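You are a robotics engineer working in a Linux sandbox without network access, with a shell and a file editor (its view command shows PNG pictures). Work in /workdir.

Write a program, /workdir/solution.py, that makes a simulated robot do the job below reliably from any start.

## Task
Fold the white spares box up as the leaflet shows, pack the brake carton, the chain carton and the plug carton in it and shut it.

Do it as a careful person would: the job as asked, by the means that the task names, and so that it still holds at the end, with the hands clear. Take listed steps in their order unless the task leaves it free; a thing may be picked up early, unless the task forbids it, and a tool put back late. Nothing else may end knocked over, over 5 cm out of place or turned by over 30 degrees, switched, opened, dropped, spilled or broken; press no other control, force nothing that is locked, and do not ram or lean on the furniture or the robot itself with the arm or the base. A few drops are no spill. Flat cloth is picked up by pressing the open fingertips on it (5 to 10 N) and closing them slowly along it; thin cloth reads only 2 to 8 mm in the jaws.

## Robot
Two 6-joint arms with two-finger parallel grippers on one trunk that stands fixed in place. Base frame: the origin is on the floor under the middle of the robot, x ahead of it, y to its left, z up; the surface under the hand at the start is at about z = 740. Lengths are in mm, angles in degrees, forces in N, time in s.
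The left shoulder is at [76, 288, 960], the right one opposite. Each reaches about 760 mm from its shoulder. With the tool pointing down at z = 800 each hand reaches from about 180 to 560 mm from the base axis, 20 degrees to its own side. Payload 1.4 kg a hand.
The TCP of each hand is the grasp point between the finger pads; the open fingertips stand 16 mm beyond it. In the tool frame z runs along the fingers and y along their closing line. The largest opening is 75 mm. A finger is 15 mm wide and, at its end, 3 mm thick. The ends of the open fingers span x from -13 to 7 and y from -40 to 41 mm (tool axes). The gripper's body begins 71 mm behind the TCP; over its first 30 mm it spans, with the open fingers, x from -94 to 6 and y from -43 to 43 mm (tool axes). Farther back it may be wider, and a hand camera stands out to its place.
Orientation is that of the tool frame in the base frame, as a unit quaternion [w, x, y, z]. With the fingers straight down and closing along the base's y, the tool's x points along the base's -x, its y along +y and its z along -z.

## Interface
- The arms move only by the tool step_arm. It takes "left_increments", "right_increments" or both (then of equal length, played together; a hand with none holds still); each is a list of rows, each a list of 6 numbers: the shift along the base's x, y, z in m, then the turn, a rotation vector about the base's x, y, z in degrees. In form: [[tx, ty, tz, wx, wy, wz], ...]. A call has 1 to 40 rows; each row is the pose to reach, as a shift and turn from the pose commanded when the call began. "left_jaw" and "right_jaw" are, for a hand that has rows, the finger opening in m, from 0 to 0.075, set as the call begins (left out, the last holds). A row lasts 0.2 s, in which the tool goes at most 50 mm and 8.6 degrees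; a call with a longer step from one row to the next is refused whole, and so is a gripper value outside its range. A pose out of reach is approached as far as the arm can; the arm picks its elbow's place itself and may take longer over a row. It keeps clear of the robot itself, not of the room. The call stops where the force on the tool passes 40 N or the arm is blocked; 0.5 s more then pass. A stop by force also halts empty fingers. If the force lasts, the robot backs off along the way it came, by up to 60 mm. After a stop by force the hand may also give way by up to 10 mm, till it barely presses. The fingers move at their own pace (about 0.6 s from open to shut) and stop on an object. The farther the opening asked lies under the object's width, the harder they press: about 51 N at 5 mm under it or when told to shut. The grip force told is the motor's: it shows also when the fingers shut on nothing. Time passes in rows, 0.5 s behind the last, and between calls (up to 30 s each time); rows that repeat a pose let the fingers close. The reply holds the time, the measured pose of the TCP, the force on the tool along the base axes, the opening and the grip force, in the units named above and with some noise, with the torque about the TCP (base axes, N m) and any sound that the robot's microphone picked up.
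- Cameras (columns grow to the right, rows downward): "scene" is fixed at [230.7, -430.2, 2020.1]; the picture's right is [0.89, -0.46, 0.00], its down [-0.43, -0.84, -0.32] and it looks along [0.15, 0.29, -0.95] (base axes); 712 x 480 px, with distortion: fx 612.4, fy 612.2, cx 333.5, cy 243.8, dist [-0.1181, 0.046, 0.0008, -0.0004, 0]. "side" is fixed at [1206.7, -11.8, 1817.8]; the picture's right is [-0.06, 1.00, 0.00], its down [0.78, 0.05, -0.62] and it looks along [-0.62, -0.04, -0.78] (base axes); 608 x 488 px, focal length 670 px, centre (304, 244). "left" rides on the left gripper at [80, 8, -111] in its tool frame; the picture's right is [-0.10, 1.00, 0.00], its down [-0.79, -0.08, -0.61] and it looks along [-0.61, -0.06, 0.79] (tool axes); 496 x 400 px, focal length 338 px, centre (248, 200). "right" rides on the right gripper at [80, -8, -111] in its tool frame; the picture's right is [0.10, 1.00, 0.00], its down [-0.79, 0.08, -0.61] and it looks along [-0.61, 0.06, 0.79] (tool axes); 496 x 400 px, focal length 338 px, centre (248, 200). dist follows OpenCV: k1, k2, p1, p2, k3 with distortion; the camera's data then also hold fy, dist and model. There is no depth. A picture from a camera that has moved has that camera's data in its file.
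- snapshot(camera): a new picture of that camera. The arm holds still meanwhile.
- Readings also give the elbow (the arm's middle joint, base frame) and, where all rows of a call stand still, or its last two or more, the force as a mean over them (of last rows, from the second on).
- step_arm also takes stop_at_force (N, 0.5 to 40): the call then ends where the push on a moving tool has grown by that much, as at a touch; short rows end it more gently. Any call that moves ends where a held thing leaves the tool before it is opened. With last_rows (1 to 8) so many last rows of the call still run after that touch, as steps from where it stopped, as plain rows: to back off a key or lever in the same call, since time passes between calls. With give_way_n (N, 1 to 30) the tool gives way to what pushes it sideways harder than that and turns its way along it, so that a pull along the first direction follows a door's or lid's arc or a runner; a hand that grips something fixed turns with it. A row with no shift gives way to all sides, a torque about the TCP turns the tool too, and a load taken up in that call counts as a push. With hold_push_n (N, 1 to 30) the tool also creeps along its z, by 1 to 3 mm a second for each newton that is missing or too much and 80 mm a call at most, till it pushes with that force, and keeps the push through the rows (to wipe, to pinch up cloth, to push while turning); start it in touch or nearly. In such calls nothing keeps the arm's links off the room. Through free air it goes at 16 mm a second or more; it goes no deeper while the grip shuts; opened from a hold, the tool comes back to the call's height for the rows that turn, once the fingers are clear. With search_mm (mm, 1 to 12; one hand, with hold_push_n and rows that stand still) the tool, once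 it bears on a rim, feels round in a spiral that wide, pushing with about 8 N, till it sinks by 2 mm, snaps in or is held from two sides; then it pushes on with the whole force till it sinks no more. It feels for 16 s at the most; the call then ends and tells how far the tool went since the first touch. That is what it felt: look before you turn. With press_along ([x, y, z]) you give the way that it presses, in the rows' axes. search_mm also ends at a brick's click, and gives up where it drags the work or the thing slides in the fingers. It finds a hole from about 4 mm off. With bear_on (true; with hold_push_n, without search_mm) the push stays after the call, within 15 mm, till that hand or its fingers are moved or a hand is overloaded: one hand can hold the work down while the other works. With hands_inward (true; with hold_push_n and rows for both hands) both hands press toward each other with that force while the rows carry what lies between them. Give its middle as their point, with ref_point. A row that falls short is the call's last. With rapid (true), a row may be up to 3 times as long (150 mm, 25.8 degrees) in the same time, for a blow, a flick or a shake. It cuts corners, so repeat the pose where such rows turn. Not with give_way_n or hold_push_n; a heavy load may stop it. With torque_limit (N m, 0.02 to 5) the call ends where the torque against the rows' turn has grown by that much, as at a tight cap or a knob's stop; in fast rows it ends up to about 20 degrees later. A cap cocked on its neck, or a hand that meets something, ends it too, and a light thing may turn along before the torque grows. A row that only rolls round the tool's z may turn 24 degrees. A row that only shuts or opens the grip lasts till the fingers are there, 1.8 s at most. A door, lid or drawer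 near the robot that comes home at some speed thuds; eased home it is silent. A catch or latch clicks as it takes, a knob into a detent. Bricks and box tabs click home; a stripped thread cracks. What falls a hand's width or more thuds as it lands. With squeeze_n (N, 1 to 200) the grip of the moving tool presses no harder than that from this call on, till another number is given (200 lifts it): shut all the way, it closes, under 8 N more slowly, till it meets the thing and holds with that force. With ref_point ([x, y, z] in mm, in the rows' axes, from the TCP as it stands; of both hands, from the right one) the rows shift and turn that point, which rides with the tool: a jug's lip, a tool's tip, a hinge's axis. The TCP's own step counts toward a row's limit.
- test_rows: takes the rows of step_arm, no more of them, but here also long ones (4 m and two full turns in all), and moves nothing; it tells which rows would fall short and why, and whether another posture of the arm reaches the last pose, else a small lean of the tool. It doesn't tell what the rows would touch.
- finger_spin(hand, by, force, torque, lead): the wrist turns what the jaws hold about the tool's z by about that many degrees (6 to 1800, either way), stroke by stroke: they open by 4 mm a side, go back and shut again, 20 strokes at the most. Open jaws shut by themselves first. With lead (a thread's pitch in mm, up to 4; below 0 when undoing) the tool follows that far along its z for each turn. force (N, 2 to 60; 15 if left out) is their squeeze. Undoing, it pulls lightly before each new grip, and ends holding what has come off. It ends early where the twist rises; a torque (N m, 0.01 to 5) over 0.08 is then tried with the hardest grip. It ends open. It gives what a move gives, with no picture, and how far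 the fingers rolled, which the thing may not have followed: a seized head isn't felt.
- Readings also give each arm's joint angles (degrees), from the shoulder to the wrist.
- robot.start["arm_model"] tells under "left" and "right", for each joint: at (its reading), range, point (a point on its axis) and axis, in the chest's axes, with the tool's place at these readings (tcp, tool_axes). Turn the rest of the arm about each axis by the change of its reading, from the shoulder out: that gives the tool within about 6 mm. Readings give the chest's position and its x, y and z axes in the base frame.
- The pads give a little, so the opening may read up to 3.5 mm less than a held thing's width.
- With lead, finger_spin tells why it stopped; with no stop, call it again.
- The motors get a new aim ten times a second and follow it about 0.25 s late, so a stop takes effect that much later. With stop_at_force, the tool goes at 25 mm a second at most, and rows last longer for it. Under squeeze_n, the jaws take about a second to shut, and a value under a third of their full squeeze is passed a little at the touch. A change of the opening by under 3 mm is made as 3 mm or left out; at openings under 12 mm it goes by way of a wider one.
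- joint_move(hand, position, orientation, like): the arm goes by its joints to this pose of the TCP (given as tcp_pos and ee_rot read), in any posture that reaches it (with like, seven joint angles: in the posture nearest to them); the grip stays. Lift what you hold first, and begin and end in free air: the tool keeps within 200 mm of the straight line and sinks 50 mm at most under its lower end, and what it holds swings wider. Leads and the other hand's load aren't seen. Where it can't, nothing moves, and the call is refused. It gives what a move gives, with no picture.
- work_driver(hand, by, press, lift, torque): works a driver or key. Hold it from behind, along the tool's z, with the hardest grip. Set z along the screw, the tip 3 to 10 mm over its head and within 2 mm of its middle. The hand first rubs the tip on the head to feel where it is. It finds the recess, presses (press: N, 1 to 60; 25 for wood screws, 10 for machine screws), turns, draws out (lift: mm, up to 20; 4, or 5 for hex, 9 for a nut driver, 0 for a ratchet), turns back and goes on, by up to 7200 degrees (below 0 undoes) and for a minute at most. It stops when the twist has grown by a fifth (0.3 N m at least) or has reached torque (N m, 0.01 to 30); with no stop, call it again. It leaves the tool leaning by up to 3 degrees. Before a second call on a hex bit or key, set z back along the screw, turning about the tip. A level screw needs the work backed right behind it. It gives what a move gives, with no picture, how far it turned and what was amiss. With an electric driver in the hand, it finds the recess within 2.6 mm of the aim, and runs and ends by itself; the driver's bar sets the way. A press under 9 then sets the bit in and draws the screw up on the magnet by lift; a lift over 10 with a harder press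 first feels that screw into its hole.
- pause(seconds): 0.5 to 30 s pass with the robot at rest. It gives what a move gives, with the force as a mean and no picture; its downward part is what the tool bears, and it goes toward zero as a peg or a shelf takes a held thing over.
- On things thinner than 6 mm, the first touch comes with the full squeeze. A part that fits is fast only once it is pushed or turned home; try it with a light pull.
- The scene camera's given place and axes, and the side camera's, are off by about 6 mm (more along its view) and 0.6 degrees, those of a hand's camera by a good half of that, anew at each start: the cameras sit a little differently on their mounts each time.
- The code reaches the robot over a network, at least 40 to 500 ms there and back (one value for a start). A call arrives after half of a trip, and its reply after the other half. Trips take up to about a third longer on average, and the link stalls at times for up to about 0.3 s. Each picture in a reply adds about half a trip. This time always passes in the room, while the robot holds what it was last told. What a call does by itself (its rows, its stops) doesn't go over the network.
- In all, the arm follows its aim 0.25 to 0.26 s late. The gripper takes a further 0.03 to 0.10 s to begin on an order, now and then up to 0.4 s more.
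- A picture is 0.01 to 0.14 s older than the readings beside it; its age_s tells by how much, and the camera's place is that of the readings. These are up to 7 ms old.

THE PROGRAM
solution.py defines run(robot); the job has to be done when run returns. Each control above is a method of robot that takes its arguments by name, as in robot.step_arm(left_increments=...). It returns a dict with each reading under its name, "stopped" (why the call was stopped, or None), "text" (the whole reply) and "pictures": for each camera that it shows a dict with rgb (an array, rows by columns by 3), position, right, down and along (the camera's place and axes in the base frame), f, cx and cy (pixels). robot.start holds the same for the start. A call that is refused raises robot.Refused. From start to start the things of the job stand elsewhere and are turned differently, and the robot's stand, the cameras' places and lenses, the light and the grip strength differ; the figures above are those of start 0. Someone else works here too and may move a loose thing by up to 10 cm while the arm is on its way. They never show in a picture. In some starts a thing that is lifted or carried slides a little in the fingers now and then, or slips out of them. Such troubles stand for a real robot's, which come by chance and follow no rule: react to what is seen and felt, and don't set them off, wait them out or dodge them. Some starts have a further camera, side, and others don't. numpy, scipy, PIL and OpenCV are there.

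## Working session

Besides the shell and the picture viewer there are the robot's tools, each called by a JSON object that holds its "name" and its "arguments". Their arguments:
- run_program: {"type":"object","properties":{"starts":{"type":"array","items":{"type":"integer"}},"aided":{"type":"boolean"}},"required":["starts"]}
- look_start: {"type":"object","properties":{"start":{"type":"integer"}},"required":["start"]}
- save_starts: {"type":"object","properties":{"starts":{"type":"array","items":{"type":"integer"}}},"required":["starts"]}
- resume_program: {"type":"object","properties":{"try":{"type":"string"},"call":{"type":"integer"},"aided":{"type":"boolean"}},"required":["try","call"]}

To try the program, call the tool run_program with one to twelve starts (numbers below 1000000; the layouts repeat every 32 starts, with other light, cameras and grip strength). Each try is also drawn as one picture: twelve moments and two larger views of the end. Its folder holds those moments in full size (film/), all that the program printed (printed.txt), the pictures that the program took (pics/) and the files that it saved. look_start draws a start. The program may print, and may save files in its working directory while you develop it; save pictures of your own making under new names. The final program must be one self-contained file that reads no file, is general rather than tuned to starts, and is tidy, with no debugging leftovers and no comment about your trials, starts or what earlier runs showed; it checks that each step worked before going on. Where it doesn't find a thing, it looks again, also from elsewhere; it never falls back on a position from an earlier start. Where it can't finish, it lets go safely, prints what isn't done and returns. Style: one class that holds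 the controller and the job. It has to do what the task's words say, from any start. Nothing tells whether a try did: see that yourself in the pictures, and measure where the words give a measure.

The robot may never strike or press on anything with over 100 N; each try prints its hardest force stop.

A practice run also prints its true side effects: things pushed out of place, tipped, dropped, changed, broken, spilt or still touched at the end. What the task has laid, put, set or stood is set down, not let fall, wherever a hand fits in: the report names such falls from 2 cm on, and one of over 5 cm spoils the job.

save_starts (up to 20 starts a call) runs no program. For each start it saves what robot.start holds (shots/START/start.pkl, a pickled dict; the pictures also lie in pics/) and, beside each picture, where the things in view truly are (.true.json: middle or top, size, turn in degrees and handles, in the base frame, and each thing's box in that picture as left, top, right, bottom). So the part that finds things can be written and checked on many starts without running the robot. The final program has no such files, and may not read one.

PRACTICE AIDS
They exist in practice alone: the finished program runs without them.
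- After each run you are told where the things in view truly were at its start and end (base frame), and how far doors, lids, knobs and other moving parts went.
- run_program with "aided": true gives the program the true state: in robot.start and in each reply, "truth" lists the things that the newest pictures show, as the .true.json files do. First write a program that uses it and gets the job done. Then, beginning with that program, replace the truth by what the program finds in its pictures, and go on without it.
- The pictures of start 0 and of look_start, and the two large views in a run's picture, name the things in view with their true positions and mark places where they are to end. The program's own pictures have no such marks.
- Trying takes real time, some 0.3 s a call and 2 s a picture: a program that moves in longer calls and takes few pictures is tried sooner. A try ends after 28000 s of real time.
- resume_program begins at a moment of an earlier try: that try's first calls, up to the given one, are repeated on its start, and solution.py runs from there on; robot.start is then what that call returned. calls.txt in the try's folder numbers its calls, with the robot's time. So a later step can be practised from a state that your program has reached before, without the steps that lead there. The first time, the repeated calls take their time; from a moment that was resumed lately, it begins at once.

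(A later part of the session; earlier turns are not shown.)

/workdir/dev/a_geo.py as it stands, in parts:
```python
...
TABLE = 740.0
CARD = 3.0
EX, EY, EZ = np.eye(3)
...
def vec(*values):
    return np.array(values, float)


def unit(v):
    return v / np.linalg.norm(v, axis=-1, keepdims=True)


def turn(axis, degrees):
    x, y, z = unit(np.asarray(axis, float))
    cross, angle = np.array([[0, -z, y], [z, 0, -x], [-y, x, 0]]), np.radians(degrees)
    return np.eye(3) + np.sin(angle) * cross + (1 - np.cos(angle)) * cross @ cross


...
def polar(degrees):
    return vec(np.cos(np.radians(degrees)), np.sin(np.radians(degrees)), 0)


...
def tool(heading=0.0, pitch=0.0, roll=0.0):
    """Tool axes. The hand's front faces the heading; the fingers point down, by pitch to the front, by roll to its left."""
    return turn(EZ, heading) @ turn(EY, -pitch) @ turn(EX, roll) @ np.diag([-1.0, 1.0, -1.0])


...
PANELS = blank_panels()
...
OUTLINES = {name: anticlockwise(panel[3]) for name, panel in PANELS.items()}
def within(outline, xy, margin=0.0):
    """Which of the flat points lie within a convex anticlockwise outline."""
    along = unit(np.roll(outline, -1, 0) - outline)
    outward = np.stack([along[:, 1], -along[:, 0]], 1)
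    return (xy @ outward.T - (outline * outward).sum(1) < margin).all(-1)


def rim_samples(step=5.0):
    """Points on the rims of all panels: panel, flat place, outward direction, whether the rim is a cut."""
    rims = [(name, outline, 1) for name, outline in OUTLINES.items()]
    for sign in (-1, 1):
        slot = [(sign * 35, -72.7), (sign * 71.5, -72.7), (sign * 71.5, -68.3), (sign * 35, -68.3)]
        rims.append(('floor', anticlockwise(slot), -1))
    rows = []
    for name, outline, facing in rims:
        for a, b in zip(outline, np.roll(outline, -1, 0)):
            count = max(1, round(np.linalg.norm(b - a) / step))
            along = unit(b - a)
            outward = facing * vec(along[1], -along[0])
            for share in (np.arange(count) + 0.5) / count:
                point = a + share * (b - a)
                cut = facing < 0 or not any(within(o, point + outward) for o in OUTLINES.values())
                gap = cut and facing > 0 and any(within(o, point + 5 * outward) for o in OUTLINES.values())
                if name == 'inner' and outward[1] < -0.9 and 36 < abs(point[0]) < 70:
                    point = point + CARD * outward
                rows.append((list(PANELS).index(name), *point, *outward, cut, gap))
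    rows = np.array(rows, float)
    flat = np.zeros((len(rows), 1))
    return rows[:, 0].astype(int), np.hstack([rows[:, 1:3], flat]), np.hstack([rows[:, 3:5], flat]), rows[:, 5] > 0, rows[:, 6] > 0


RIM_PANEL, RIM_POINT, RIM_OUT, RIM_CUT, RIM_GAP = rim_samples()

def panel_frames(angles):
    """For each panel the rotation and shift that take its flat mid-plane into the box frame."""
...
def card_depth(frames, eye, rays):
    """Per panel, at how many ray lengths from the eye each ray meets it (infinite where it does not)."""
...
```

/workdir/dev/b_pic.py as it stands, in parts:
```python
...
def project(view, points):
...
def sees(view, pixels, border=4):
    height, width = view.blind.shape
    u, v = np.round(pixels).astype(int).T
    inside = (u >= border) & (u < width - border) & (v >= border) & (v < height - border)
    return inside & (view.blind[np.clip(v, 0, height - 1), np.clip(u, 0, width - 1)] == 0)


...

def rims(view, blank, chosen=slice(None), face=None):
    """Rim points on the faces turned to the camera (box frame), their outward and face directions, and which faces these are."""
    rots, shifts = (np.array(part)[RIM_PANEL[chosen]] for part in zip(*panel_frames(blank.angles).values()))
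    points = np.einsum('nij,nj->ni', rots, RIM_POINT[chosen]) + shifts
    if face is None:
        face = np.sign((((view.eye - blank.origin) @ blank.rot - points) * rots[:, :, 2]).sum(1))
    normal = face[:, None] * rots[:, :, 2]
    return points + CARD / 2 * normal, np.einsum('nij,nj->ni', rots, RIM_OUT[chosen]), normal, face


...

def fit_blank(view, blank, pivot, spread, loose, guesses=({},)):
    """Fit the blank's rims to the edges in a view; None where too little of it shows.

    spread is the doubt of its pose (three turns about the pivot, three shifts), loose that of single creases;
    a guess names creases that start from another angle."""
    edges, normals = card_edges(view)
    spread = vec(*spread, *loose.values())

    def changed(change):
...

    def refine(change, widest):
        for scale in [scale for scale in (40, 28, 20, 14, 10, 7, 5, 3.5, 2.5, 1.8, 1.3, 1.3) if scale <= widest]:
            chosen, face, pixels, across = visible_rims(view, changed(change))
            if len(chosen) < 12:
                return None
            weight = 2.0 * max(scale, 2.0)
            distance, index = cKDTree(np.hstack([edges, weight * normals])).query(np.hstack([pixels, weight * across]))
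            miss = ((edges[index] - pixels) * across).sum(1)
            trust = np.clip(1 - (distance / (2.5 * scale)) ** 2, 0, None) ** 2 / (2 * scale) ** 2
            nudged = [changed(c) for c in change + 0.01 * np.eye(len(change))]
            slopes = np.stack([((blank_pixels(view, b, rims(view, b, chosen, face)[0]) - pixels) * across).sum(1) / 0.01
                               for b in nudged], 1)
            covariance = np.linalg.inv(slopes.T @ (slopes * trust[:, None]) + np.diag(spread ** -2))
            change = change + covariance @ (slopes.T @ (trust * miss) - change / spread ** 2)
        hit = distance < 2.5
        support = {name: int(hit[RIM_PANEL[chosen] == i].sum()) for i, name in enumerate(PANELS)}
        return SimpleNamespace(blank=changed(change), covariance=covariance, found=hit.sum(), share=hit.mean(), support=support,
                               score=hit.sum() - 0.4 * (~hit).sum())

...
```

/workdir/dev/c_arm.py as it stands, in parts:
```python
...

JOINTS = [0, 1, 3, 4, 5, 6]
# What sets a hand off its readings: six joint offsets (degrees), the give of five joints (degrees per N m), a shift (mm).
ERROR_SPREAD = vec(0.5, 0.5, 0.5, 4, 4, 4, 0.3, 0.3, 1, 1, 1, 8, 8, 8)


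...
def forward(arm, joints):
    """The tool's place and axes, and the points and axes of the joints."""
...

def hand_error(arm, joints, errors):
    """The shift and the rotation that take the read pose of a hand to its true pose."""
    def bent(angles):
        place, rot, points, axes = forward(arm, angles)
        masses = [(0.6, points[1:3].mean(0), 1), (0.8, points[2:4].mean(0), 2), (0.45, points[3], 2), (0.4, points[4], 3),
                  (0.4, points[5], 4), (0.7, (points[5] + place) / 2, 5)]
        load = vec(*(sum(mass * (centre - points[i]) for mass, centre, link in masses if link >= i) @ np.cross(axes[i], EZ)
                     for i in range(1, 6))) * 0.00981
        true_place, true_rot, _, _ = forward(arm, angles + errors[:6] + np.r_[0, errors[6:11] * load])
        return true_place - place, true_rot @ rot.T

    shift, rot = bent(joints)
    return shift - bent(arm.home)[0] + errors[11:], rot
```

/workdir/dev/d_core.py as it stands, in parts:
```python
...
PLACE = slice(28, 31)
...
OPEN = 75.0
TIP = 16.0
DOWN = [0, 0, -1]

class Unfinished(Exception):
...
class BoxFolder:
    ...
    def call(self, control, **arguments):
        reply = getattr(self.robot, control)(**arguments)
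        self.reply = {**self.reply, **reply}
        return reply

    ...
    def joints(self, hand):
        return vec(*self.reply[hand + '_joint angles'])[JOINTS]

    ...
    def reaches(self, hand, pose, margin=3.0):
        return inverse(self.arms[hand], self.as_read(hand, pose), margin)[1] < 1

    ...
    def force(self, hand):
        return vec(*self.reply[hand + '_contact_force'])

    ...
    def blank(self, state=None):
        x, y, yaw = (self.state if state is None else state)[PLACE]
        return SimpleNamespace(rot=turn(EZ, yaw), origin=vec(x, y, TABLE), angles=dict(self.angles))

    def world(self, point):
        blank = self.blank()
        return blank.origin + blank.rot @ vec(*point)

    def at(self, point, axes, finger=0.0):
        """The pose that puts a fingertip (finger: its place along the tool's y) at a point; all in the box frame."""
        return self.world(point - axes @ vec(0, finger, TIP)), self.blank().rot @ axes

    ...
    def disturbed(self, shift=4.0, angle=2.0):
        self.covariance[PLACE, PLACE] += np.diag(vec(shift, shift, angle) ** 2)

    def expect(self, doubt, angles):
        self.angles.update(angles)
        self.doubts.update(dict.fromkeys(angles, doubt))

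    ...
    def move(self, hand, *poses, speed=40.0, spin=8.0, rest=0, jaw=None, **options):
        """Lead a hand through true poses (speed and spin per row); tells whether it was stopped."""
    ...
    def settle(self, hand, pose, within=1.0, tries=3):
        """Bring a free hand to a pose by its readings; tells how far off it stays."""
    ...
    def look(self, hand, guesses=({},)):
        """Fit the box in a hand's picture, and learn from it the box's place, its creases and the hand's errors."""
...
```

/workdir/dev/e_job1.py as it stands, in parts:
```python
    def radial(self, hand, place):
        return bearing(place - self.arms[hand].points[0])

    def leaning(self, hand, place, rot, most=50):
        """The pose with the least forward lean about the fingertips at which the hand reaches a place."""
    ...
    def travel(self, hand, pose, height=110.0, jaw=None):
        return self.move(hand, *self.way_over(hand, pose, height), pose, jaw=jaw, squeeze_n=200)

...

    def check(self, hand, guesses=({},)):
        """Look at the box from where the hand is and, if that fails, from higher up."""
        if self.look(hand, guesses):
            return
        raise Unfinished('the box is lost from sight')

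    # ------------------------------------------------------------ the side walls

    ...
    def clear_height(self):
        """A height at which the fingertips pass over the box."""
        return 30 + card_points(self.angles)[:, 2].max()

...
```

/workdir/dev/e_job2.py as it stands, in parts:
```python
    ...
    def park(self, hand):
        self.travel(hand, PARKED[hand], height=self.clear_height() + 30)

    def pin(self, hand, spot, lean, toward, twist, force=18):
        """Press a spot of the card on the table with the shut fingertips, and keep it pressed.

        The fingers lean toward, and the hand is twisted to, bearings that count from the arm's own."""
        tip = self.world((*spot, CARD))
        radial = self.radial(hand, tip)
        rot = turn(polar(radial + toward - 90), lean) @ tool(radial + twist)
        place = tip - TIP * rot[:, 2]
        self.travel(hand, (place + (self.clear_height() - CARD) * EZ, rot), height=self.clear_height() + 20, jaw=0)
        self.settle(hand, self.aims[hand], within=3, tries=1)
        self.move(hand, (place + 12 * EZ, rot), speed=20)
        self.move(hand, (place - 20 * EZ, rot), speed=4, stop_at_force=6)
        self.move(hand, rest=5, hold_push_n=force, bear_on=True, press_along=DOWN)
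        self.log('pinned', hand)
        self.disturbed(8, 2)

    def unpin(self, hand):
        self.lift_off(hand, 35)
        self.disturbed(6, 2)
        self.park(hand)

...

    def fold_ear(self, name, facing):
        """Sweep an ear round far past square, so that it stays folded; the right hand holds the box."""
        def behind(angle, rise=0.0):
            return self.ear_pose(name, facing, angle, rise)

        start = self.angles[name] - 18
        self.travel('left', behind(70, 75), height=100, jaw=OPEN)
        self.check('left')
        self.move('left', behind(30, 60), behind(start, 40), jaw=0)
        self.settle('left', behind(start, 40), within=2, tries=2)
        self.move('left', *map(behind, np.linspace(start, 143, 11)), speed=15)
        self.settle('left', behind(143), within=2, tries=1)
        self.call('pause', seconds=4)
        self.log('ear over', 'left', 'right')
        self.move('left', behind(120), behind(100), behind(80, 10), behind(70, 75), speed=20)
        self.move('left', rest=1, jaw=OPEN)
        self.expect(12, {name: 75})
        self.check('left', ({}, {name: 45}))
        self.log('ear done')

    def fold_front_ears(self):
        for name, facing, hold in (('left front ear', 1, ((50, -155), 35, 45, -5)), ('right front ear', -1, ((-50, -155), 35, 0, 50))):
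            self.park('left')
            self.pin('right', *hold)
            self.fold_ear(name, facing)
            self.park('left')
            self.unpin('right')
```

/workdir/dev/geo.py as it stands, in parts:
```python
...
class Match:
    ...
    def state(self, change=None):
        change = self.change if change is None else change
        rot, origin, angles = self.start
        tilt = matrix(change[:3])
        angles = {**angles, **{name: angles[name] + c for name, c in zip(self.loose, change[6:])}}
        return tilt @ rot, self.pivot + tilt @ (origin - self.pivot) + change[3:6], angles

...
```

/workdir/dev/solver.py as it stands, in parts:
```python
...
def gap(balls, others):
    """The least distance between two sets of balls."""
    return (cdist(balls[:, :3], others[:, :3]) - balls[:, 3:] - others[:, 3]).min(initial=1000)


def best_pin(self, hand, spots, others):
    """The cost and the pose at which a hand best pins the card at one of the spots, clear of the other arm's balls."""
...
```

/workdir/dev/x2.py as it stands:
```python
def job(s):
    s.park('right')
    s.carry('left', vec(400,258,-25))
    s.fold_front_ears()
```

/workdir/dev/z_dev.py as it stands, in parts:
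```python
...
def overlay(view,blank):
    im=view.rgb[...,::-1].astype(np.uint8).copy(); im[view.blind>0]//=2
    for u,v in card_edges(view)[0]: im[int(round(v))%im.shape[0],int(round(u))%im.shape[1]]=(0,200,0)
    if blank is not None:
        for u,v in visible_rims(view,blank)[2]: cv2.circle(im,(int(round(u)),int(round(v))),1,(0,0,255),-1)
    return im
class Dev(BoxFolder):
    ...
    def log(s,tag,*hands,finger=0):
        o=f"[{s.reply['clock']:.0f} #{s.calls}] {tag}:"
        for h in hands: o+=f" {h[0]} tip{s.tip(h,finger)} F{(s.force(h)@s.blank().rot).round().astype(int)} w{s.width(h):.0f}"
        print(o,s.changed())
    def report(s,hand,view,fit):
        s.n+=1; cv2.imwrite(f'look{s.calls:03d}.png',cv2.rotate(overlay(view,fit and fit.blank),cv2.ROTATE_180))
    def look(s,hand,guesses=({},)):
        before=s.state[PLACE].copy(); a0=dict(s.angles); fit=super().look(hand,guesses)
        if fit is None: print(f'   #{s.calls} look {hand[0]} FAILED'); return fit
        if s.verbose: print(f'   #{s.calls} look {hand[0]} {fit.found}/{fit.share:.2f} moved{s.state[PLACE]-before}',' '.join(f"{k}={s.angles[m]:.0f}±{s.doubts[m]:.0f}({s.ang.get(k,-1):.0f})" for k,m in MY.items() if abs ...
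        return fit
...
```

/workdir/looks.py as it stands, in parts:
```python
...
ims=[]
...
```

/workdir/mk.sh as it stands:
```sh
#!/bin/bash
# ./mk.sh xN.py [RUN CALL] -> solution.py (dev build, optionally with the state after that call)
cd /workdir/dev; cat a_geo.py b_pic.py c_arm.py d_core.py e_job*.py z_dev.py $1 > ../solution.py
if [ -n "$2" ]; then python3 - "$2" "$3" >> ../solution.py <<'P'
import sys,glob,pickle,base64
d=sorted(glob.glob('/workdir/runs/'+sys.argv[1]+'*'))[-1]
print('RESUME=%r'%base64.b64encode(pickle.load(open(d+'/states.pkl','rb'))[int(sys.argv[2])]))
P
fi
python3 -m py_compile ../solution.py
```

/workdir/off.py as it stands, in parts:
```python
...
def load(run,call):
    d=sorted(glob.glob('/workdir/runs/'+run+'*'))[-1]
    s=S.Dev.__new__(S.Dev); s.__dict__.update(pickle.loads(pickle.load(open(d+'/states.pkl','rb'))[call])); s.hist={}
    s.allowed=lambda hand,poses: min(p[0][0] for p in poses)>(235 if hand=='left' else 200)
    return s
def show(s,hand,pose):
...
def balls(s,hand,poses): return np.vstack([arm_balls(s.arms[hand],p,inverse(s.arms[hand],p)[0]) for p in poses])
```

View /tmp/a.png

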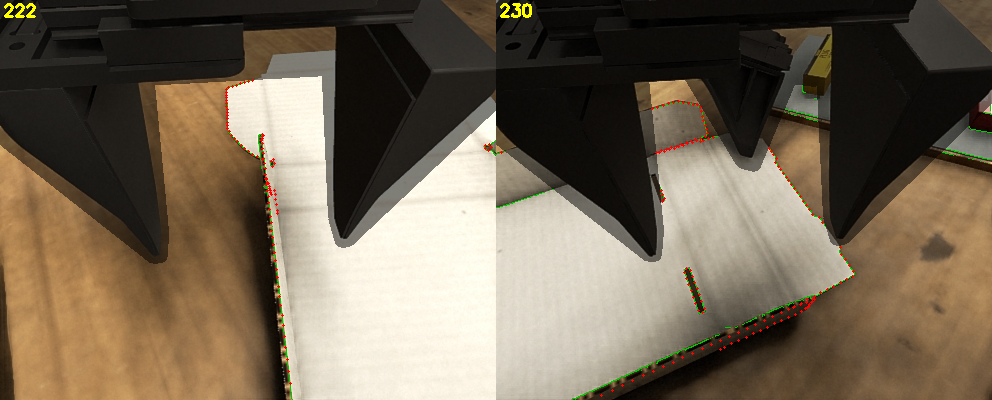

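```bash
cd /workdir && python3 - <<'E'
p='/workdir/dev/b_pic.py'; s=open(p).read()
a=s.index("def rims(view"); b=s.index("def fit_blank(")
s=s[:a]+'''def rims(blank, chosen, face):
    """Rim points on the upper (1) or lower (-1) face of the card, in the box frame, with their outward and face directions."""
    rots, shifts = (np.array(part)[RIM_PANEL[chosen]] for part in zip(*panel_frames(blank.angles).values()))
    normal = face[:, None] * rots[:, :, 2]
    points = np.einsum('nij,nj->ni', rots, RIM_POINT[chosen]) + shifts + CARD / 2 * normal
    return points, np.einsum('nij,nj->ni', rots, RIM_OUT[chosen]), normal


def blank_pixels(view, blank, points):
    return project(view, blank.origin + points @ blank.rot.T)


def visible_rims(view, blank):
    """The rim points where white should border on brown, their faces, their pixels and the way to the brown in the picture."""
    chosen, face = np.tile(np.arange(len(RIM_POINT)), 2), np.repeat([1, -1], len(RIM_POINT))
    points, out, normal = rims(blank, chosen, face)
    frames, eye = panel_frames(blank.angles), (view.eye - blank.origin) @ blank.rot
    pixels, rays = blank_pixels(view, blank, points), points - eye
    distance = np.linalg.norm(rays, axis=1)
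    faced = -(rays * normal).sum(1) > 0.15 * distance
    cut_shows = RIM_CUT[chosen] & ~RIM_GAP[chosen] & (-(rays * out).sum(1) * CARD * view.focal[0] > 2.2 * distance ** 2)
    keep = np.flatnonzero(sees(view, pixels) & (faced | cut_shows) & ~(RIM_GAP[chosen] & ((rays * out).sum(1) < 0)))
    clear = card_depth(frames, eye, rays[keep]).min(0) > 1 - 2.5 / distance[keep]
    past = rays + np.where(faced[:, None], 2 * out - CARD * normal, 2 * normal)
    on_card = np.isfinite(card_depth(frames, eye, past[keep]).min(0))
    keep = keep[clear & np.where(faced[keep], cut_shows[keep] | RIM_GAP[chosen[keep]] | ~on_card, on_card)]
    brownward = np.where(faced[:, None], out, -normal)[keep]
    along = blank_pixels(view, blank, (points + np.cross(normal, out))[keep]) - pixels[keep]
    across = unit(np.stack([along[:, 1], -along[:, 0]], 1) + 1e-9)
    across *= np.sign((across * (blank_pixels(view, blank, points[keep] + brownward) - pixels[keep])).sum(1))[:, None]
    return chosen[keep], face[keep], pixels[keep], across


'''+s[b:]
s=s.replace("rims(view, b, chosen, face)[0]","rims(b, chosen, face)[0]")
open(p,'w').write(s)
p='/workdir/dev/z_dev.py'; s=open(p).read()
s=s.replace("s.n+=1; cv2","s.n+=1; s.last=(fit.found,round(fit.share,2)) if fit else None; pickle.dump((view.rgb.astype(np.uint8),{k:v for k,v in view.__dict__.items() if k!='rgb'},s.state.copy(),dict(s.angles),dict(s.doubts),dict(s.ang)),open(f'view{s.calls:03d}.pkl','wb')); cv2")
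s=s.replace("look {hand[0]} FAILED'","look {hand[0]} FAILED',s.last")
open(p,'w').write(s)
E
./mk.sh x2.py 032 228
```

```text
(no output)
```

```bash
cd /workdir && cat > dev/x2.py <<'E'
def job(s):
    s.fold_ear('left front ear',1)
    s.park('left'); s.unpin('right')
    s.pin('right',(-50, -155), 35, 0, 50)
    s.fold_ear('right front ear',-1)
    s.park('left'); s.unpin('right')
E
./mk.sh x2.py 032 228
```

```text
(no output)
```

{"name": "resume_program", "arguments": {"try": "032_start4", "call": 228, "aided": true}}

```text
start 4: the program ran to its end; ended at 409 s after 30 calls; force stops 0; side effects: spares box inner is still touched; picture: runs/033_start4/film.png
truly, at the start (base frame, mm): white spares box middle [410.0, 186.0, 741.0], turned -98.0 degrees; brake carton middle [234.0, -101.0, 762.0], turned -72.0 degrees; white spares box inside top [412.0, 186.0, 743.0], turned -98.0 degrees; chain carton middle [316.0, -80.0, 761.0], turned -82.0 degrees; plug carton middle [399.0, -60.0, 763.0], turned -73.0 degrees; spares board middle [311.0, -82.0, 746.0], turned -76.0 degrees; white spares box front wall middle [310.0, 201.0, 741.0], turned to -0.0 degrees (shut 90.0, open 0.0); white spares box right front ear middle [291.0, 82.0, 741.0], turned to -0.0 degrees (shut 90.0, open 0.0); white spares box wall top middle [283.0, 205.0, 741.0], turned to -0.0 degrees (shut 90.0, open 0.0); white spares box inner wall middle [257.0, 208.0, 741.0], turned to -0.0 degrees (shut 90.0, open 0.0); white spares box right side middle [393.0, 67.0, 741.0], turned to 0.0 degrees (shut 90.0, open 0.0); white spares box left front ear middle [326.0, 320.0, 741.0], turned to -0.0 degrees (shut 90.0, open 0.0); white spares box left side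 middle [427.0, 305.0, 741.0], turned to 0.0 degrees (shut 90.0, open 0.0); white spares box back wall middle [510.0, 171.0, 741.0], turned to -0.0 degrees (shut 90.0, open 0.0); white spares box right back ear middle [492.0, 52.0, 741.0], turned to 0.0 degrees (shut 90.0, open 0.0); white spares box left back ear middle [527.0, 291.0, 741.0], turned to 0.0 degrees (shut 90.0, open 0.0)
truly, at the end (base frame, mm): white spares box middle [421.0, 286.0, 742.0], turned -24.0 degrees; brake carton middle [234.0, -101.0, 762.0], turned -72.0 degrees; white spares box inside top [422.0, 288.0, 743.0], turned -24.0 degrees; chain carton middle [316.0, -81.0, 761.0], turned -82.0 degrees; plug carton middle [399.0, -60.0, 763.0], turned -73.0 degrees; white spares box inner wall middle [359.0, 144.0, 741.0], turned to 0.3 degrees (shut 90.0, open 0.0); white spares box wall top middle [370.0, 169.0, 741.0], turned to -0.2 degrees (shut 90.0, open 0.0); white spares box front wall middle [381.0, 194.0, 742.0], turned to -0.1 degrees (shut 90.0, open 0.0); white spares box right front ear middle [460.0, 176.0, 773.0], turned to 65.2 degrees (shut 90.0, open 0.0); white spares box left front ear middle [321.0, 244.0, 772.0], turned to 78.3 degrees (shut 90.0, open 0.0); white spares box right side middle [517.0, 245.0, 764.0], turned to 70.8 degrees (shut 90.0, open 0.0); white spares box left side middle [327.0, 328.0, 765.0], turned to 75.1 degrees (shut 90.0, open 0.0); white spares box right back ear middle [557.0, 336.0, 764.0], turned to -1.0 degrees (shut 90.0, open 0.0); spares board middle [311.0, -82.0, 746.0], turned -76.0 degrees; white spares box back wall middle [461.0, 379.0, 742.0], turned to 0.0 degrees (shut 90.0, open 0.0); white spares box left back ear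 middle [367.0, 420.0, 765.0], turned to -0.9 degrees (shut 90.0, open 0.0)
truly, parts that move: white spares box front wall turns from 90 (shut) to 0 (open) degrees: -0 at the start, -0.1 to 0.3 on the way, -0.1 at the end; white spares box right front ear turns from 90 (shut) to 0 (open) degrees: -0 at the start, -1.1 to 113.9 on the way, 65.2 at the end; white spares box wall top turns from 90 (shut) to 0 (open) degrees: -0 at the start, -0.3 to -0 on the way, -0.2 at the end; white spares box inner wall turns from 90 (shut) to 0 (open) degrees: -0 at the start, -0 to 0.3 on the way, 0.3 at the end; white spares box right side turns from 90 (shut) to 0 (open) degrees: 0 at the start, 0 to 78.7 on the way, 70.8 at the end; white spares box left front ear turns from 90 (shut) to 0 (open) degrees: -0 at the start, -1 to 135.6 on the way, 78.3 at the end; white spares box left side turns from 90 (shut) to 0 (open) degrees: 0 at the start, 0 to 82.6 on the way, 75.1 at the end; white spares box back wall turns from 90 (shut) to 0 (open) degrees: -0 at the start, -0 to 0.1 on the way, 0 at the end
   #230 look l 75/0.62 moved[ 1.5  3.6 -0.2] 
[362 #236] ear over: l tip[-78.3 -51.5  32.2] F[ 1 -1 -2] w0 r tip[  45.7 -153.1    0. ] F[ 4 -7 19] w0 lfe=136 ls=75 box(408, 254, -26, 0)
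   #239 look l 85/0.84 moved[ 0.3  1.2 -0.2] lfe=80±3(78)
[367 #239] ear done: lfe=78
   #246 stopped in row 5 (right hand): touch
[386 #247] pinned: r tip[ -48.1 -139.3    1.4] F[-1 -8 16] w0  box(419, 268, -27, 0)
   #249 look l 51/0.61 moved[16.2 19.8 -0.4] 
[405 #255] ear over: l tip[ 78.3 -51.8  32.5] F[ 1 -3  1] w0 r tip[ -50.4 -150.7    0.1] F[-2 -7 19] w0 rfe=114 rs=68 box(421, 286, -24, 0)
   #258 look l FAILED (np.int64(44), np.float64(0.54))
Traceback (most recent call last):
  File "solution.py", line 980, in run
    try: job(s)
         ~~~^^^
  File "solution.py", line 987, in job
    s.fold_ear('right front ear',-1)
    ~~~~~~~~~~^^^^^^^^^^^^^^^^^^^^^^
  File "solution.py", line 911, in fold_ear
    self.check('left', ({}, {name: 45}))
    ~~~~~~~~~~^^^^^^^^^^^^^^^^^^^^^^^^^^
  File "solution.py", line 659, in check
    raise Unfinished('the box is lost from sight')
<run_path>.Unfinished: the box is lost from sight
```

```bash
cd /workdir && python3 looks.py last 230,249,258 0.9 && echo ok
```

```text
ok
```

View /tmp/a.png

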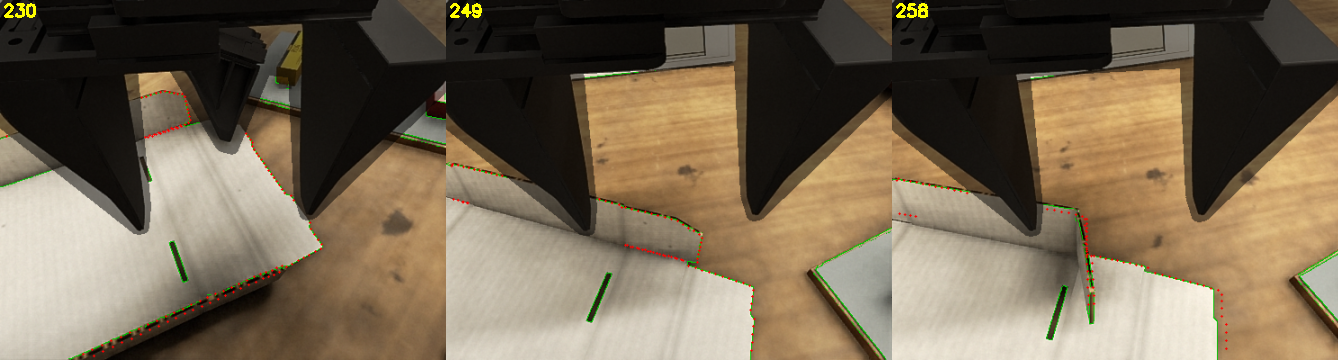

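```bash
cd /workdir && python3 - <<'E'
p='/workdir/dev/a_geo.py'; s=open(p).read()
s=s.replace("outward direction, whether the rim is a cut.","outward direction, whether the rim is a cut, whether a slot's.")
s=s.replace("                gap = cut and facing > 0 and any(within(o, point + 5 * outward) for o in OUTLINES.values())\n","")
s=s.replace("*outward, cut, gap))","*outward, cut, facing < 0))").replace("RIM_CUT, RIM_GAP","RIM_CUT, RIM_SLOT")
open(p,'w').write(s)
p='/workdir/dev/b_pic.py'; s=open(p).read()
s=s.replace("RIM_CUT[chosen] & ~RIM_GAP[chosen] & (","RIM_CUT[chosen] & (").replace(" & ~(RIM_GAP[chosen] & ((rays * out).sum(1) < 0)))",")")
s=s.replace("past[keep]).min(0))\n","past[keep]).min(0)) & ~RIM_SLOT[chosen[keep]]\n").replace("cut_shows[keep] | RIM_GAP[chosen[keep]] | ~on_card","cut_shows[keep] | ~on_card")
s=s.replace("2 * out - CARD * normal, 2 * normal)","4 * out - CARD * normal, 2 * normal)")
open(p,'w').write(s)
p='/workdir/dev/c_arm.py'; s=open(p).read()
s=s.replace('''def hand_error(''','''def give(arm, joints, force):
    """How far the soft joints let the fingertips yield to a force."""
    place, rot, points, axes = forward(arm, joints)
    levers = np.cross(axes, place + TIP * rot[:, 2] - points)
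    return levers.T @ (levers @ force / STIFFNESS)


def hand_error(''')
s=s.replace("JOINTS = [0, 1, 3, 4, 5, 6]\n","JOINTS = [0, 1, 3, 4, 5, 6]\nSTIFFNESS = vec(300, 300, 300, 20, 20, 20) * 1000\nTIP = 16.0\n")
open(p,'w').write(s)
p='/workdir/dev/d_core.py'; s=open(p).read()
s=s.replace("TIP = 16.0\n","")
open(p,'w').write(s)
p='/workdir/dev/e_job2.py'; s=open(p).read()
s=s.replace("force=18)","force=15)")
s=s.replace('''        self.move(hand, rest=5, hold_push_n=force, bear_on=True, press_along=DOWN)
''','''        way = unit(give(self.arms[hand], self.joints(hand), -EZ))
        self.move(hand, rest=8, hold_push_n=float(-force * way[2]), bear_on=True, press_along=way.tolist())
        print(way*100)
''')
s=s.replace('''        self.travel('left', behind(70, 75), height=100, jaw=OPEN)
        self.check('left')
        self.move('left', behind(30, 60), behind(start, 40), jaw=0)
''','''        self.survey('left', view)
        self.travel('left', behind(start, 40), height=90, jaw=0)
''').replace("def fold_ear(self, name, facing):","def fold_ear(self, name, facing, view):")
s=s.replace('''        self.move('left', rest=1, jaw=OPEN)
        self.expect(12, {name: 75})
        self.check('left', ({}, {name: 45}))
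''','''        self.expect(12, {name: 75})
        self.expect(5, {wall: self.angles[wall]})
        self.disturbed(6, 2)
        self.survey('left', view, ({}, {name: 45}))
''').replace("        start = self.angles[name] - 18\n","        start, wall = self.angles[name] - 18, PANELS[name][0]\n").replace("self.fold_ear(name, facing)","self.fold_ear(name, facing, (-60, -40))")
open(p,'w').write(s)
p='/workdir/dev/e_job1.py'; s=open(p).read()
a=s.index("    def check(self"); b=s.index("    # ------------------------------------------------------------ the side walls")
s=s[:a]+'''    def survey(self, hand, spot=(-60, 0), guesses=({},)):
        """Look at the box from above a spot and, if that fails, from higher up."""
        for rise in (50, 130):
            place = self.world((*spot, self.clear_height() + rise + TIP))
            self.travel(hand, self.leaning(hand, place, tool(self.radial(hand, place))), height=self.clear_height() + 15, jaw=OPEN)
            if self.look(hand, guesses):
                return
            self.disturbed(25, 6)
            self.doubts = {name: 1.5 * doubt for name, doubt in self.doubts.items()}
        raise Unfinished('the box is lost from sight')

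    def check(self, hand, guesses=({},)):
        """Look at the box from where the hand is and, if that fails, from above its middle."""
        if not self.look(hand, guesses):
            self.disturbed(15, 4)
            self.survey(hand, guesses=guesses)

'''+s[b:]
open(p,'w').write(s)
E
cat > dev/x2.py <<'E'
def job(s):
    s.pin('right',(-50, -155), 28, 0, 50)
    s.fold_ear('right front ear',-1,(-60,-40))
    s.park('left'); s.unpin('right')
E
cat > vw.py <<'E'
# python3 vw.py RUN calls : refit saved views offline
import sys;from off import *
d=sorted(glob.glob('/workdir/runs/'+sys.argv[1].replace('last','')+'*'))[-1]; ims=[]
for n in sys.argv[2].split(','):
    rgb,v,state,angles,doubts,ang=pickle.load(open(f'{d}/view{int(n):03d}.pkl','rb')); view=SimpleNamespace(rgb=rgb.astype(np.float32),**v)
    b=SimpleNamespace(rot=turn(EZ,state[30]),origin=vec(*state[28:30],TABLE),angles=angles)
    f=fit_blank(view,b,view.eye+130*view.axes[:,2],(2,2,4,12,12,4),{k:max(x,6) for k,x in doubts.items() if x>0})
    print(n,f.found,round(f.share,2),{k:round(a) for k,a in f.blank.angles.items() if a},{k:round(a) for k,a in ang.items() if abs(a)>2}); ims.append(cv2.rotate(S.overlay(view,f.blank),cv2.ROTATE_180))
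cv2.imwrite('/tmp/a.png',np.hstack(ims))
E
./mk.sh x2.py 033 241; python3 vw.py 033 230,239,249,258; sed -n 238,243p runs/033_start4/calls.txt
```

```text
230 100 0.72 {'left side': 78, 'right side': 80} {'rs': 79, 'ls': 79}
239 114 0.91 {'left side': 76, 'left front ear': 79, 'right side': 79} {'rs': 79, 'lfe': 78, 'ls': 75}
249 67 0.94 {'left side': 75, 'left front ear': 80, 'right side': 78} {'rs': 78, 'lfe': 78, 'ls': 75}
258 91 0.93 {'left side': 75, 'left front ear': 80, 'right side': 73, 'right front ear': 66} {'rfe': 65, 'rs': 71, 'lfe': 78, 'ls': 75}
238 366.6 s step_arm
239 366.7 s snapshot
240 370.2 s step_arm
241 371.3 s step_arm
242 375.7 s step_arm
243 380.3 s step_arm
```

```bash
cd /workdir
cat > /tmp/q.py <<'E'
sys_path=__import__('sys').path.insert(0,'/workdir')
from off import *
s=load('033',242)
s.angles.update({'right front ear':78,'front':90,'top':30,'inner':30})
def pinpose(hand,spot,lean,toward,twist):
    tip=s.world((*spot,CARD)); radial=s.radial(hand,tip); rot=turn(polar(radial+toward-90),lean)@tool(radial+twist); return tip-TIP*rot[:,2],rot
s.state[PLACE]=(400,258,-25)
P=[s.at((15,y,z),tool(0,0,r),-25) for y,z,r in ((-182,0,8),(-150,60,30),(-100,65,35),(-62,72,35))]
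print([(show(s,'right',p),s.reaches('right',p)) for p in P])
for spot in ((-30,30),(-30,50)):
    c,p=s.best_pin('left',[spot],balls(s,'right',P)) if 0 else best_pin(s,'left',[spot],balls(s,'right',P)); print(round(c),show(s,'left',p),gap(balls(s,'left',[p]),balls(s,'right',P)))
for place in ((370,220,-60),(375,205,-55),(365,200,-65)):
  s.state[PLACE]=place
  for X in (0,25):
    for pitch in (15,25,32):
        P=[s.at((X,y,z),turn(EX,r)@tool(180,pitch),0) for y,z,r in ((-135,55,30),(-73,50,30),(-62,40,25),(-70,20,0),(-73,60,0))]
        print(place,X,pitch,[int(s.reaches('right',p)) for p in P],P[0][0].round())
s.state[PLACE]=(370,220,-60)
P=[s.at((15,y,z),turn(EX,r)@tool(180,28),0) for y,z,r in ((-135,55,30),(-73,50,30),(-62,40,25),(-70,20,0),(-73,60,0))]
for spot in ((-30,30),(-30,50),(0,50),(20,50)):
    c,p=best_pin(s,'left',[spot],balls(s,'right',P)); print(round(c),show(s,'left',p),gap(balls(s,'left',[p]),balls(s,'right',P)))
E
python3 /tmp/q.py
```

```text
[('r tip[  15. -157.    3.] lean 8 to 10 twist -80', np.True_), ('r tip[  15. -128.   72.] lean 30 to 10 twist -80', np.True_), ('r tip[ 15. -80.  79.] lean 35 to 9 twist -81', np.True_), ('r tip[ 15. -42.  86.] lean 35 to 8 twist -82', np.True_)]
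6 l tip[-30.  30.   3.] lean 15 to -136 twist -2 57.00003357016023
0 l tip[-30.  50.   3.] lean 0 to -3 twist 0 53.89332873651577
(370, 220, -60) 0 15 [1, 1, 1, 1, 0] [248. 145. 808.]
(370, 220, -60) 0 25 [1, 1, 1, 1, 1] [250. 143. 808.]
(370, 220, -60) 0 32 [1, 1, 1, 1, 1] [251. 142. 807.]
(370, 220, -60) 25 15 [1, 1, 1, 1, 1] [261. 123. 808.]
(370, 220, -60) 25 25 [1, 1, 1, 1, 1] [263. 121. 808.]
(370, 220, -60) 25 32 [1, 1, 1, 1, 1] [264. 120. 807.]
(375, 205, -55) 0 15 [0, 1, 1, 1, 1] [260. 120. 808.]
(375, 205, -55) 0 25 [0, 1, 1, 1, 1] [262. 118. 808.]
(375, 205, -55) 0 32 [0, 1, 1, 1, 1] [264. 117. 807.]
(375, 205, -55) 25 15 [0, 1, 1, 1, 1] [275.  99. 808.]
(375, 205, -55) 25 25 [0, 0, 1, 1, 1] [277.  97. 808.]
(375, 205, -55) 25 32 [0, 1, 1, 1, 1] [278.  96. 807.]
(365, 200, -65) 0 15 [1, 1, 1, 1, 1] [237. 136. 808.]
(365, 200, -65) 0 25 [1, 1, 1, 1, 1] [239. 134. 808.]
(365, 200, -65) 0 32 [1, 1, 1, 1, 1] [240. 132. 807.]
(365, 200, -65) 25 15 [1, 1, 1, 1, 1] [248. 113. 808.]
(365, 200, -65) 25 25 [1, 1, 1, 1, 1] [250. 111. 808.]
(365, 200, -65) 25 32 [1, 1, 1, 1, 1] [251. 110. 807.]
6 l tip[-30.  30.   3.] lean 15 to -91 twist -1 50.574673935287706
6 l tip[-30.  50.   3.] lean 15 to -135 twist -1 52.54546898247747
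11 l tip[ 0. 50.  3.] lean 28 to -91 twist -1 67.04871322223983
11 l tip[20. 50.  3.] lean 28 to -91 twist -1 56.05810176797385
```

```bash
cd /workdir && cat > dev/e_job3.py <<'E'
    # ------------------------------------------------------------ the front wall

    def card(self, name, point, **angles):
        """Where a point of a panel (flat place, height over its mid-plane) is in the box frame."""
        rot, shift = panel_frames({**self.angles, **angles})[name]
        return rot @ vec(*point) + shift

    def raise_front(self):
        """While the left hand pins the floor, a finger of the right takes the front's edge, gets under it and pushes it up."""
        def pose(y, z, roll):
            return self.at((15, y, z), tool(0, 0, roll), -25)

        self.survey('right', (40, -130))
        _, y, z = self.card('inner', (15, -178, -CARD / 2))
        if z < 14:
            reach = np.hypot(y + 76.5, z)
            self.travel('right', pose(y - 7, 14, 8), height=90, jaw=50)
            self.settle('right', pose(y - 7, 14, 8))
            self.move('right', pose(y - 7, -10, 8), speed=3, stop_at_force=5)
            self.log('touch', 'right', finger=-25)
            inward = self.blank().rot @ EY
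            self.move('right', rest=8, hold_push_n=8, press_along=inward.tolist())
            self.log('pushed', 'right', finger=-25)
            place, rot = self.aims['right']
            for part in np.split(np.linspace(2, 40, 12), 3):
                self.move('right', *((place + reach * (np.sin(np.radians(a)) * EZ + (1 - np.cos(np.radians(a))) * inward), rot) for a in part), speed=4)
                self.log('lift', 'right', finger=-25)
            way = []
        else:
            self.travel('right', pose(y - 14, z + 10, 35), height=90, jaw=50)
            self.settle('right', pose(y - 14, z + 10, 35), within=2)
            way = [pose(y - 14, max(z - 20, 5), 35), pose(y + 6, max(z - 20, 5), 35)]
        self.move('right', *way, pose(-125, 55, 35), speed=10)
        self.log('up', 'right', finger=-25)
        self.move('right', pose(-95, 68, 35), pose(-58, 70, 35), speed=10)
        self.call('pause', seconds=4)
        self.log('over', 'right', 'left', finger=-25)
        self.move('right', pose(-135, 75, 35), pose(-150, 125, 25), speed=20)
        self.expect(12, {'front': 42, 'top': 8, 'inner': 8})
        self.disturbed(5, 2)
        self.survey('right', (40, -110), ({}, {'front': 20}, {'front': 3, 'top': 0, 'inner': 0}))
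        self.log('front')

E
cat > dev/x2.py <<'E'
def job(s):
    s.pin('right',(-50, -155), 28, 0, 50)
    s.fold_ear('right front ear',-1,(-60,-40))
    s.park('left'); s.unpin('right')
    s.survey('left')
    s.pin('left',(-30,30),15,-135,0)
    s.raise_front()
E
./mk.sh x2.py 033 242
```

```text
(no output)
```

{"name": "resume_program", "arguments": {"try": "033_start4", "call": 242, "aided": true}}

```text
start 4: the program ran to its end; ended at 464 s after 43 calls; force stops 0; side effects: spares box is still touched; picture: runs/034_start4/film.png
truly, at the start (base frame, mm): white spares box middle [410.0, 186.0, 741.0], turned -98.0 degrees; brake carton middle [234.0, -101.0, 762.0], turned -72.0 degrees; white spares box inside top [412.0, 186.0, 743.0], turned -98.0 degrees; chain carton middle [316.0, -80.0, 761.0], turned -82.0 degrees; plug carton middle [399.0, -60.0, 763.0], turned -73.0 degrees; spares board middle [311.0, -82.0, 746.0], turned -76.0 degrees; white spares box front wall middle [310.0, 201.0, 741.0], turned to -0.0 degrees (shut 90.0, open 0.0); white spares box right front ear middle [291.0, 82.0, 741.0], turned to -0.0 degrees (shut 90.0, open 0.0); white spares box wall top middle [283.0, 205.0, 741.0], turned to -0.0 degrees (shut 90.0, open 0.0); white spares box inner wall middle [257.0, 208.0, 741.0], turned to -0.0 degrees (shut 90.0, open 0.0); white spares box right side middle [393.0, 67.0, 741.0], turned to 0.0 degrees (shut 90.0, open 0.0); white spares box left front ear middle [326.0, 320.0, 741.0], turned to -0.0 degrees (shut 90.0, open 0.0); white spares box left side middle [427.0, 305.0, 741.0], turned to 0.0 degrees (shut 90.0, open 0.0); white spares box back wall middle [510.0, 171.0, 741.0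], turned to -0.0 degrees (shut 90.0, open 0.0); white spares box right back ear middle [492.0, 52.0, 741.0], turned to 0.0 degrees (shut 90.0, open 0.0); white spares box left back ear middle [527.0, 291.0, 741.0], turned to 0.0 degrees (shut 90.0, open 0.0)
truly, at the end (base frame, mm): white spares box middle [405.0, 250.0, 741.0], turned -25.0 degrees; brake carton middle [234.0, -101.0, 762.0], turned -72.0 degrees; white spares box inside top [405.0, 252.0, 743.0], turned -25.0 degrees; chain carton middle [316.0, -81.0, 761.0], turned -82.0 degrees; plug carton middle [399.0, -60.0, 763.0], turned -73.0 degrees; white spares box back wall middle [448.0, 341.0, 741.0], turned to 0.1 degrees (shut 90.0, open 0.0); white spares box left side middle [312.0, 294.0, 765.0], turned to 75.0 degrees (shut 90.0, open 0.0); white spares box left back ear middle [355.0, 385.0, 764.0], turned to -0.9 degrees (shut 90.0, open 0.0); white spares box left front ear middle [303.0, 211.0, 772.0], turned to 78.3 degrees (shut 90.0, open 0.0); white spares box right side middle [497.0, 206.0, 765.0], turned to 75.5 degrees (shut 90.0, open 0.0); white spares box front wall middle [361.0, 159.0, 742.0], turned to 0.1 degrees (shut 90.0, open 0.0); white spares box right back ear middle [541.0, 296.0, 765.0], turned to -1.0 degrees (shut 90.0, open 0.0); white spares box right front ear middle [438.0, 146.0, 772.0], turned to 77.7 degrees (shut 90.0, open 0.0); white spares box lid middle [489.0, 427.0, 742.0], turned to -0.1 degrees (shut 90.0, open 0.0); white spares box wall top middle [350.0, 135.0, 742.0], turned to -0.1 degrees (shut 90.0, open 0.0); white spares box inner wall middle [338.0, 110.0, 742.0], turned to -0.0 degrees (shut 90.0, open 0.0)
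truly, parts that move: white spares box front wall turns from 90 (shut) to 0 (open) degrees: -0 at the start, -0 to 0.1 on the way, 0.1 at the end; white spares box right front ear turns from 90 (shut) to 0 (open) degrees: -0 at the start, -1.1 to 134.8 on the way, 77.7 at the end; white spares box wall top turns from 90 (shut) to 0 (open) degrees: -0 at the start, -0.3 to -0 on the way, -0.1 at the end; white spares box inner wall turns from 90 (shut) to 0 (open) degrees: -0 at the start, -0 to 0.3 on the way, -0 at the end; white spares box right side turns from 90 (shut) to 0 (open) degrees: 0 at the start, 0 to 81.3 on the way, 75.5 at the end; white spares box left front ear turns from 90 (shut) to 0 (open) degrees: -0 at the start, -0.9 to 135.6 on the way, 78.3 at the end; white spares box left side turns from 90 (shut) to 0 (open) degrees: 0 at the start, 0 to 79.3 on the way, 75 at the end; white spares box back wall turns from 90 (shut) to 0 (open) degrees: -0 at the start, -0 to 0.1 on the way, 0.1 at the end
   #246 stopped in row 4 (right hand): touch
[-39.9 -65.5 -64.2]
[386 #247] pinned: r tip[ -50.5 -157.4    2.2] F[-2 -1 14] w0 
   #249 look l 128/0.96 moved[ 1.8  2.1 -0.2] 
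[405 #255] ear over: l tip[ 76.8 -51.7  32. ] F[ 3 -1 -1] w0 r tip[ -50.5 -160.7    0.9] F[-3 -4 18] w0 rfe=135 box(408, 255, -26, 0)
   #258 look l 127/0.95 moved[-0.4 -0.2  0.1] 
[411 #258] ear done: rfe=78 rs=76
   #263 look l 144/0.95 moved[-3.  -3.6  0.5] 
   #267 stopped in row 5 (left hand): touch
[ 63.9  25.9 -72.4]
[430 #268] pinned: l tip[-26.7  30.6   3.5] F[-2  0 15] w0  box(405, 250, -26, 0)
   #270 look r 142/0.95 moved[ 2.2  2.9 -0. ] 
   #275 stopped in row 4 (right hand): touch
[442 #275] touch: r tip[  14.9 -185.3    6.7] F[ 1  4 -1] w50 
[444 #276] pushed: r tip[  15.3 -157.5    8.3] F[-2 -9  2] w50 
[446 #277] lift: r tip[  14.7 -156.4   26.2] F[ 0 -1 -2] w50 
[448 #278] lift: r tip[  15.5 -146.4   53.1] F[ -3 -11   2] w50 
[450 #279] lift: r tip[  14.7 -132.8   73.9] F[2 4 1] w50 
[452 #280] up: r tip[  14.3 -128.2   52. ] F[ 3  6 -2] w50 
[458 #282] over: r tip[ 12.9 -58.7  70.1] F[-1 -5  0] w50 l tip[-16.4   4.3   8.5] F[ 1  1 16] w0  box(405, 250, -25, 0)
   #285 look r 118/0.89 moved[ 4.9 12.7  0.9] rs=73±3(76) fw=20±4(0) wt=8±12(-0) iw=8±12(-0)
[464 #285] front:
```

```bash
cd /workdir && cat > tr.py <<'E'
# python3 tr.py RUN first last hand [finger]
import sys;from off import *
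d=sorted(glob.glob('/workdir/runs/'+sys.argv[1].replace('last','')+'*'))[-1]; H=pickle.load(open(d+'/states.pkl','rb'))
for n in range(int(sys.argv[2]),int(sys.argv[3])+1):
    s=S.Dev.__new__(S.Dev); s.__dict__.update(pickle.loads(H[n])); h=sys.argv[4]
    print(n,s.tip(h,float(sys.argv[5]) if len(sys.argv)>5 else 0),(s.force(h)@s.blank().rot).round(),s.joints(h).round())
E
python3 tr.py last 266 284 left | awk 'NR%1==0' ; python3 looks.py last 270,285 1
```

```text
266 [-28.1  29.2  15.1] [0. 0. 3.] [-4. 52. 84. 61. 79. -1.]
267 [-27.5  29.5   5.3] [1. 0. 2.] [-4. 53. 83. 60. 79. -1.]
268 [-26.7  30.6   3.5] [-2.  0. 15.] [-4. 57. 78. 64. 78. -1.]
269 [-26.6  30.2   3.4] [-1.  0. 16.] [-4. 57. 77. 65. 78. -1.]
270 [-27.5  26.4   3.4] [-1.  0. 16.] [-4. 57. 77. 65. 78. -1.]
271 [-27.5  26.4   3.4] [-0. -0. 15.] [-4. 57. 77. 65. 78. -1.]
272 [-27.5  26.4   3.4] [-0.  0. 16.] [-4. 57. 77. 65. 78. -1.]
273 [-27.5  26.4   3.4] [-0.  1. 16.] [-4. 57. 77. 65. 78. -1.]
274 [-27.5  26.3   3.4] [-0.  1. 16.] [-4. 57. 77. 65. 78. -1.]
275 [-27.5  26.3   3.3] [-1.  1. 16.] [-4. 57. 77. 65. 78. -1.]
276 [-27.5  26.3   3.3] [ 1.  1. 16.] [-4. 57. 77. 65. 78. -1.]
277 [-27.5  26.3   3.3] [ 0.  1. 16.] [-4. 57. 77. 65. 78. -1.]
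278 [-27.6  26.2   3.3] [-1.  1. 16.] [-4. 57. 77. 65. 78. -1.]
279 [-27.6  26.2   3.3] [-0.  1. 16.] [-4. 57. 77. 65. 78. -1.]
280 [-27.6  26.2   3.3] [ 0.  1. 17.] [-4. 57. 77. 65. 78. -1.]
281 [-27.6  26.2   3.3] [ 0.  0. 15.] [-4. 57. 77. 65. 78. -1.]
282 [-27.5  26.1   3.3] [ 1.  1. 16.] [-4. 57. 77. 65. 78. -1.]
283 [-27.6  26.2   3.4] [-3. -1. 16.] [-4. 57. 77. 65. 78. -1.]
284 [-27.8  26.3   3.3] [-0.  1. 16.] [-4. 57. 77. 65. 78. -1.]
```

View /tmp/a.png

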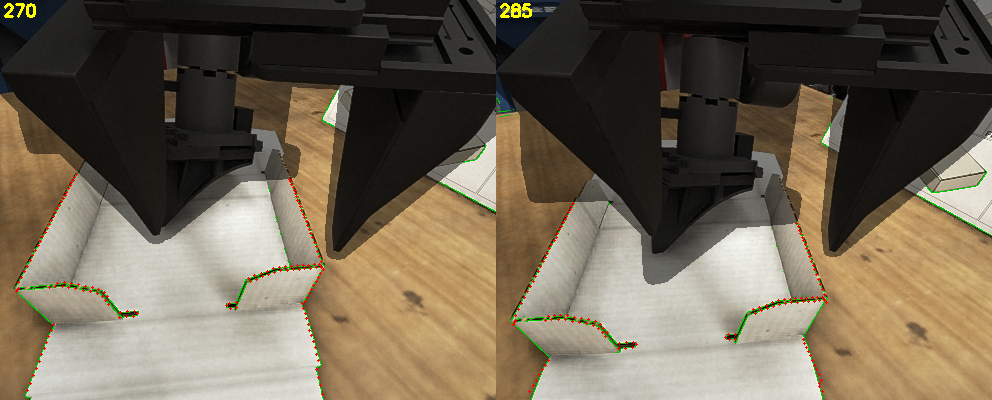

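```bash
cd /workdir && python3 - <<'E'
p='/workdir/dev/b_pic.py'; s=open(p).read()
s=s.replace('''    def refine(change, widest):
''','''    def refine(guess, widest):
        change = guess
''').replace("- change / spread ** 2)","- (change - guess) / spread ** 2)")
open(p,'w').write(s)
p='/workdir/dev/z_dev.py'; s=open(p).read()
s=s.replace("{s.tip(h,finger)}","{s.tip(h,finger if h==hands[0] else 0)}")
open(p,'w').write(s)
p='/workdir/dev/e_job2.py'; s=open(p).read()
s=s.replace("        print(way*100)\n","").replace("((50, -155), 35, 45, -5)","((50, -155), 30, 45, -5)").replace("((-50, -155), 35, 0, 50)","((-50, -155), 28, 0, 50)")
open(p,'w').write(s)
p='/workdir/dev/e_job3.py'; s=open(p).read()
a=s.index("            self.travel('right', pose(y - 7"); b=s.index("            for part in")
s=s[:a]+'''            self.travel('right', pose(y - 4, 8, 8), height=90, jaw=50)
            self.settle('right', pose(y - 4, 8, 8))
            self.move('right', rest=8, hold_push_n=4, press_along=DOWN)
            self.log('touch', 'right', finger=-25)
            inward = self.blank().rot @ EY
            place, rot = self.aims['right']
            place = place + 18 * inward
            self.move('right', (place, rot), speed=5)
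            self.log('pushed', 'right', finger=-25)
'''+s[b:]
s=s.replace("(40, -130)","(40, -200)").replace("(40, -110)","(40, -200)")
open(p,'w').write(s)
E
cat > dev/x2.py <<'E'
def job(s):
    s.raise_front()
E
./mk.sh x2.py 034 268
```

```text
(no output)
```

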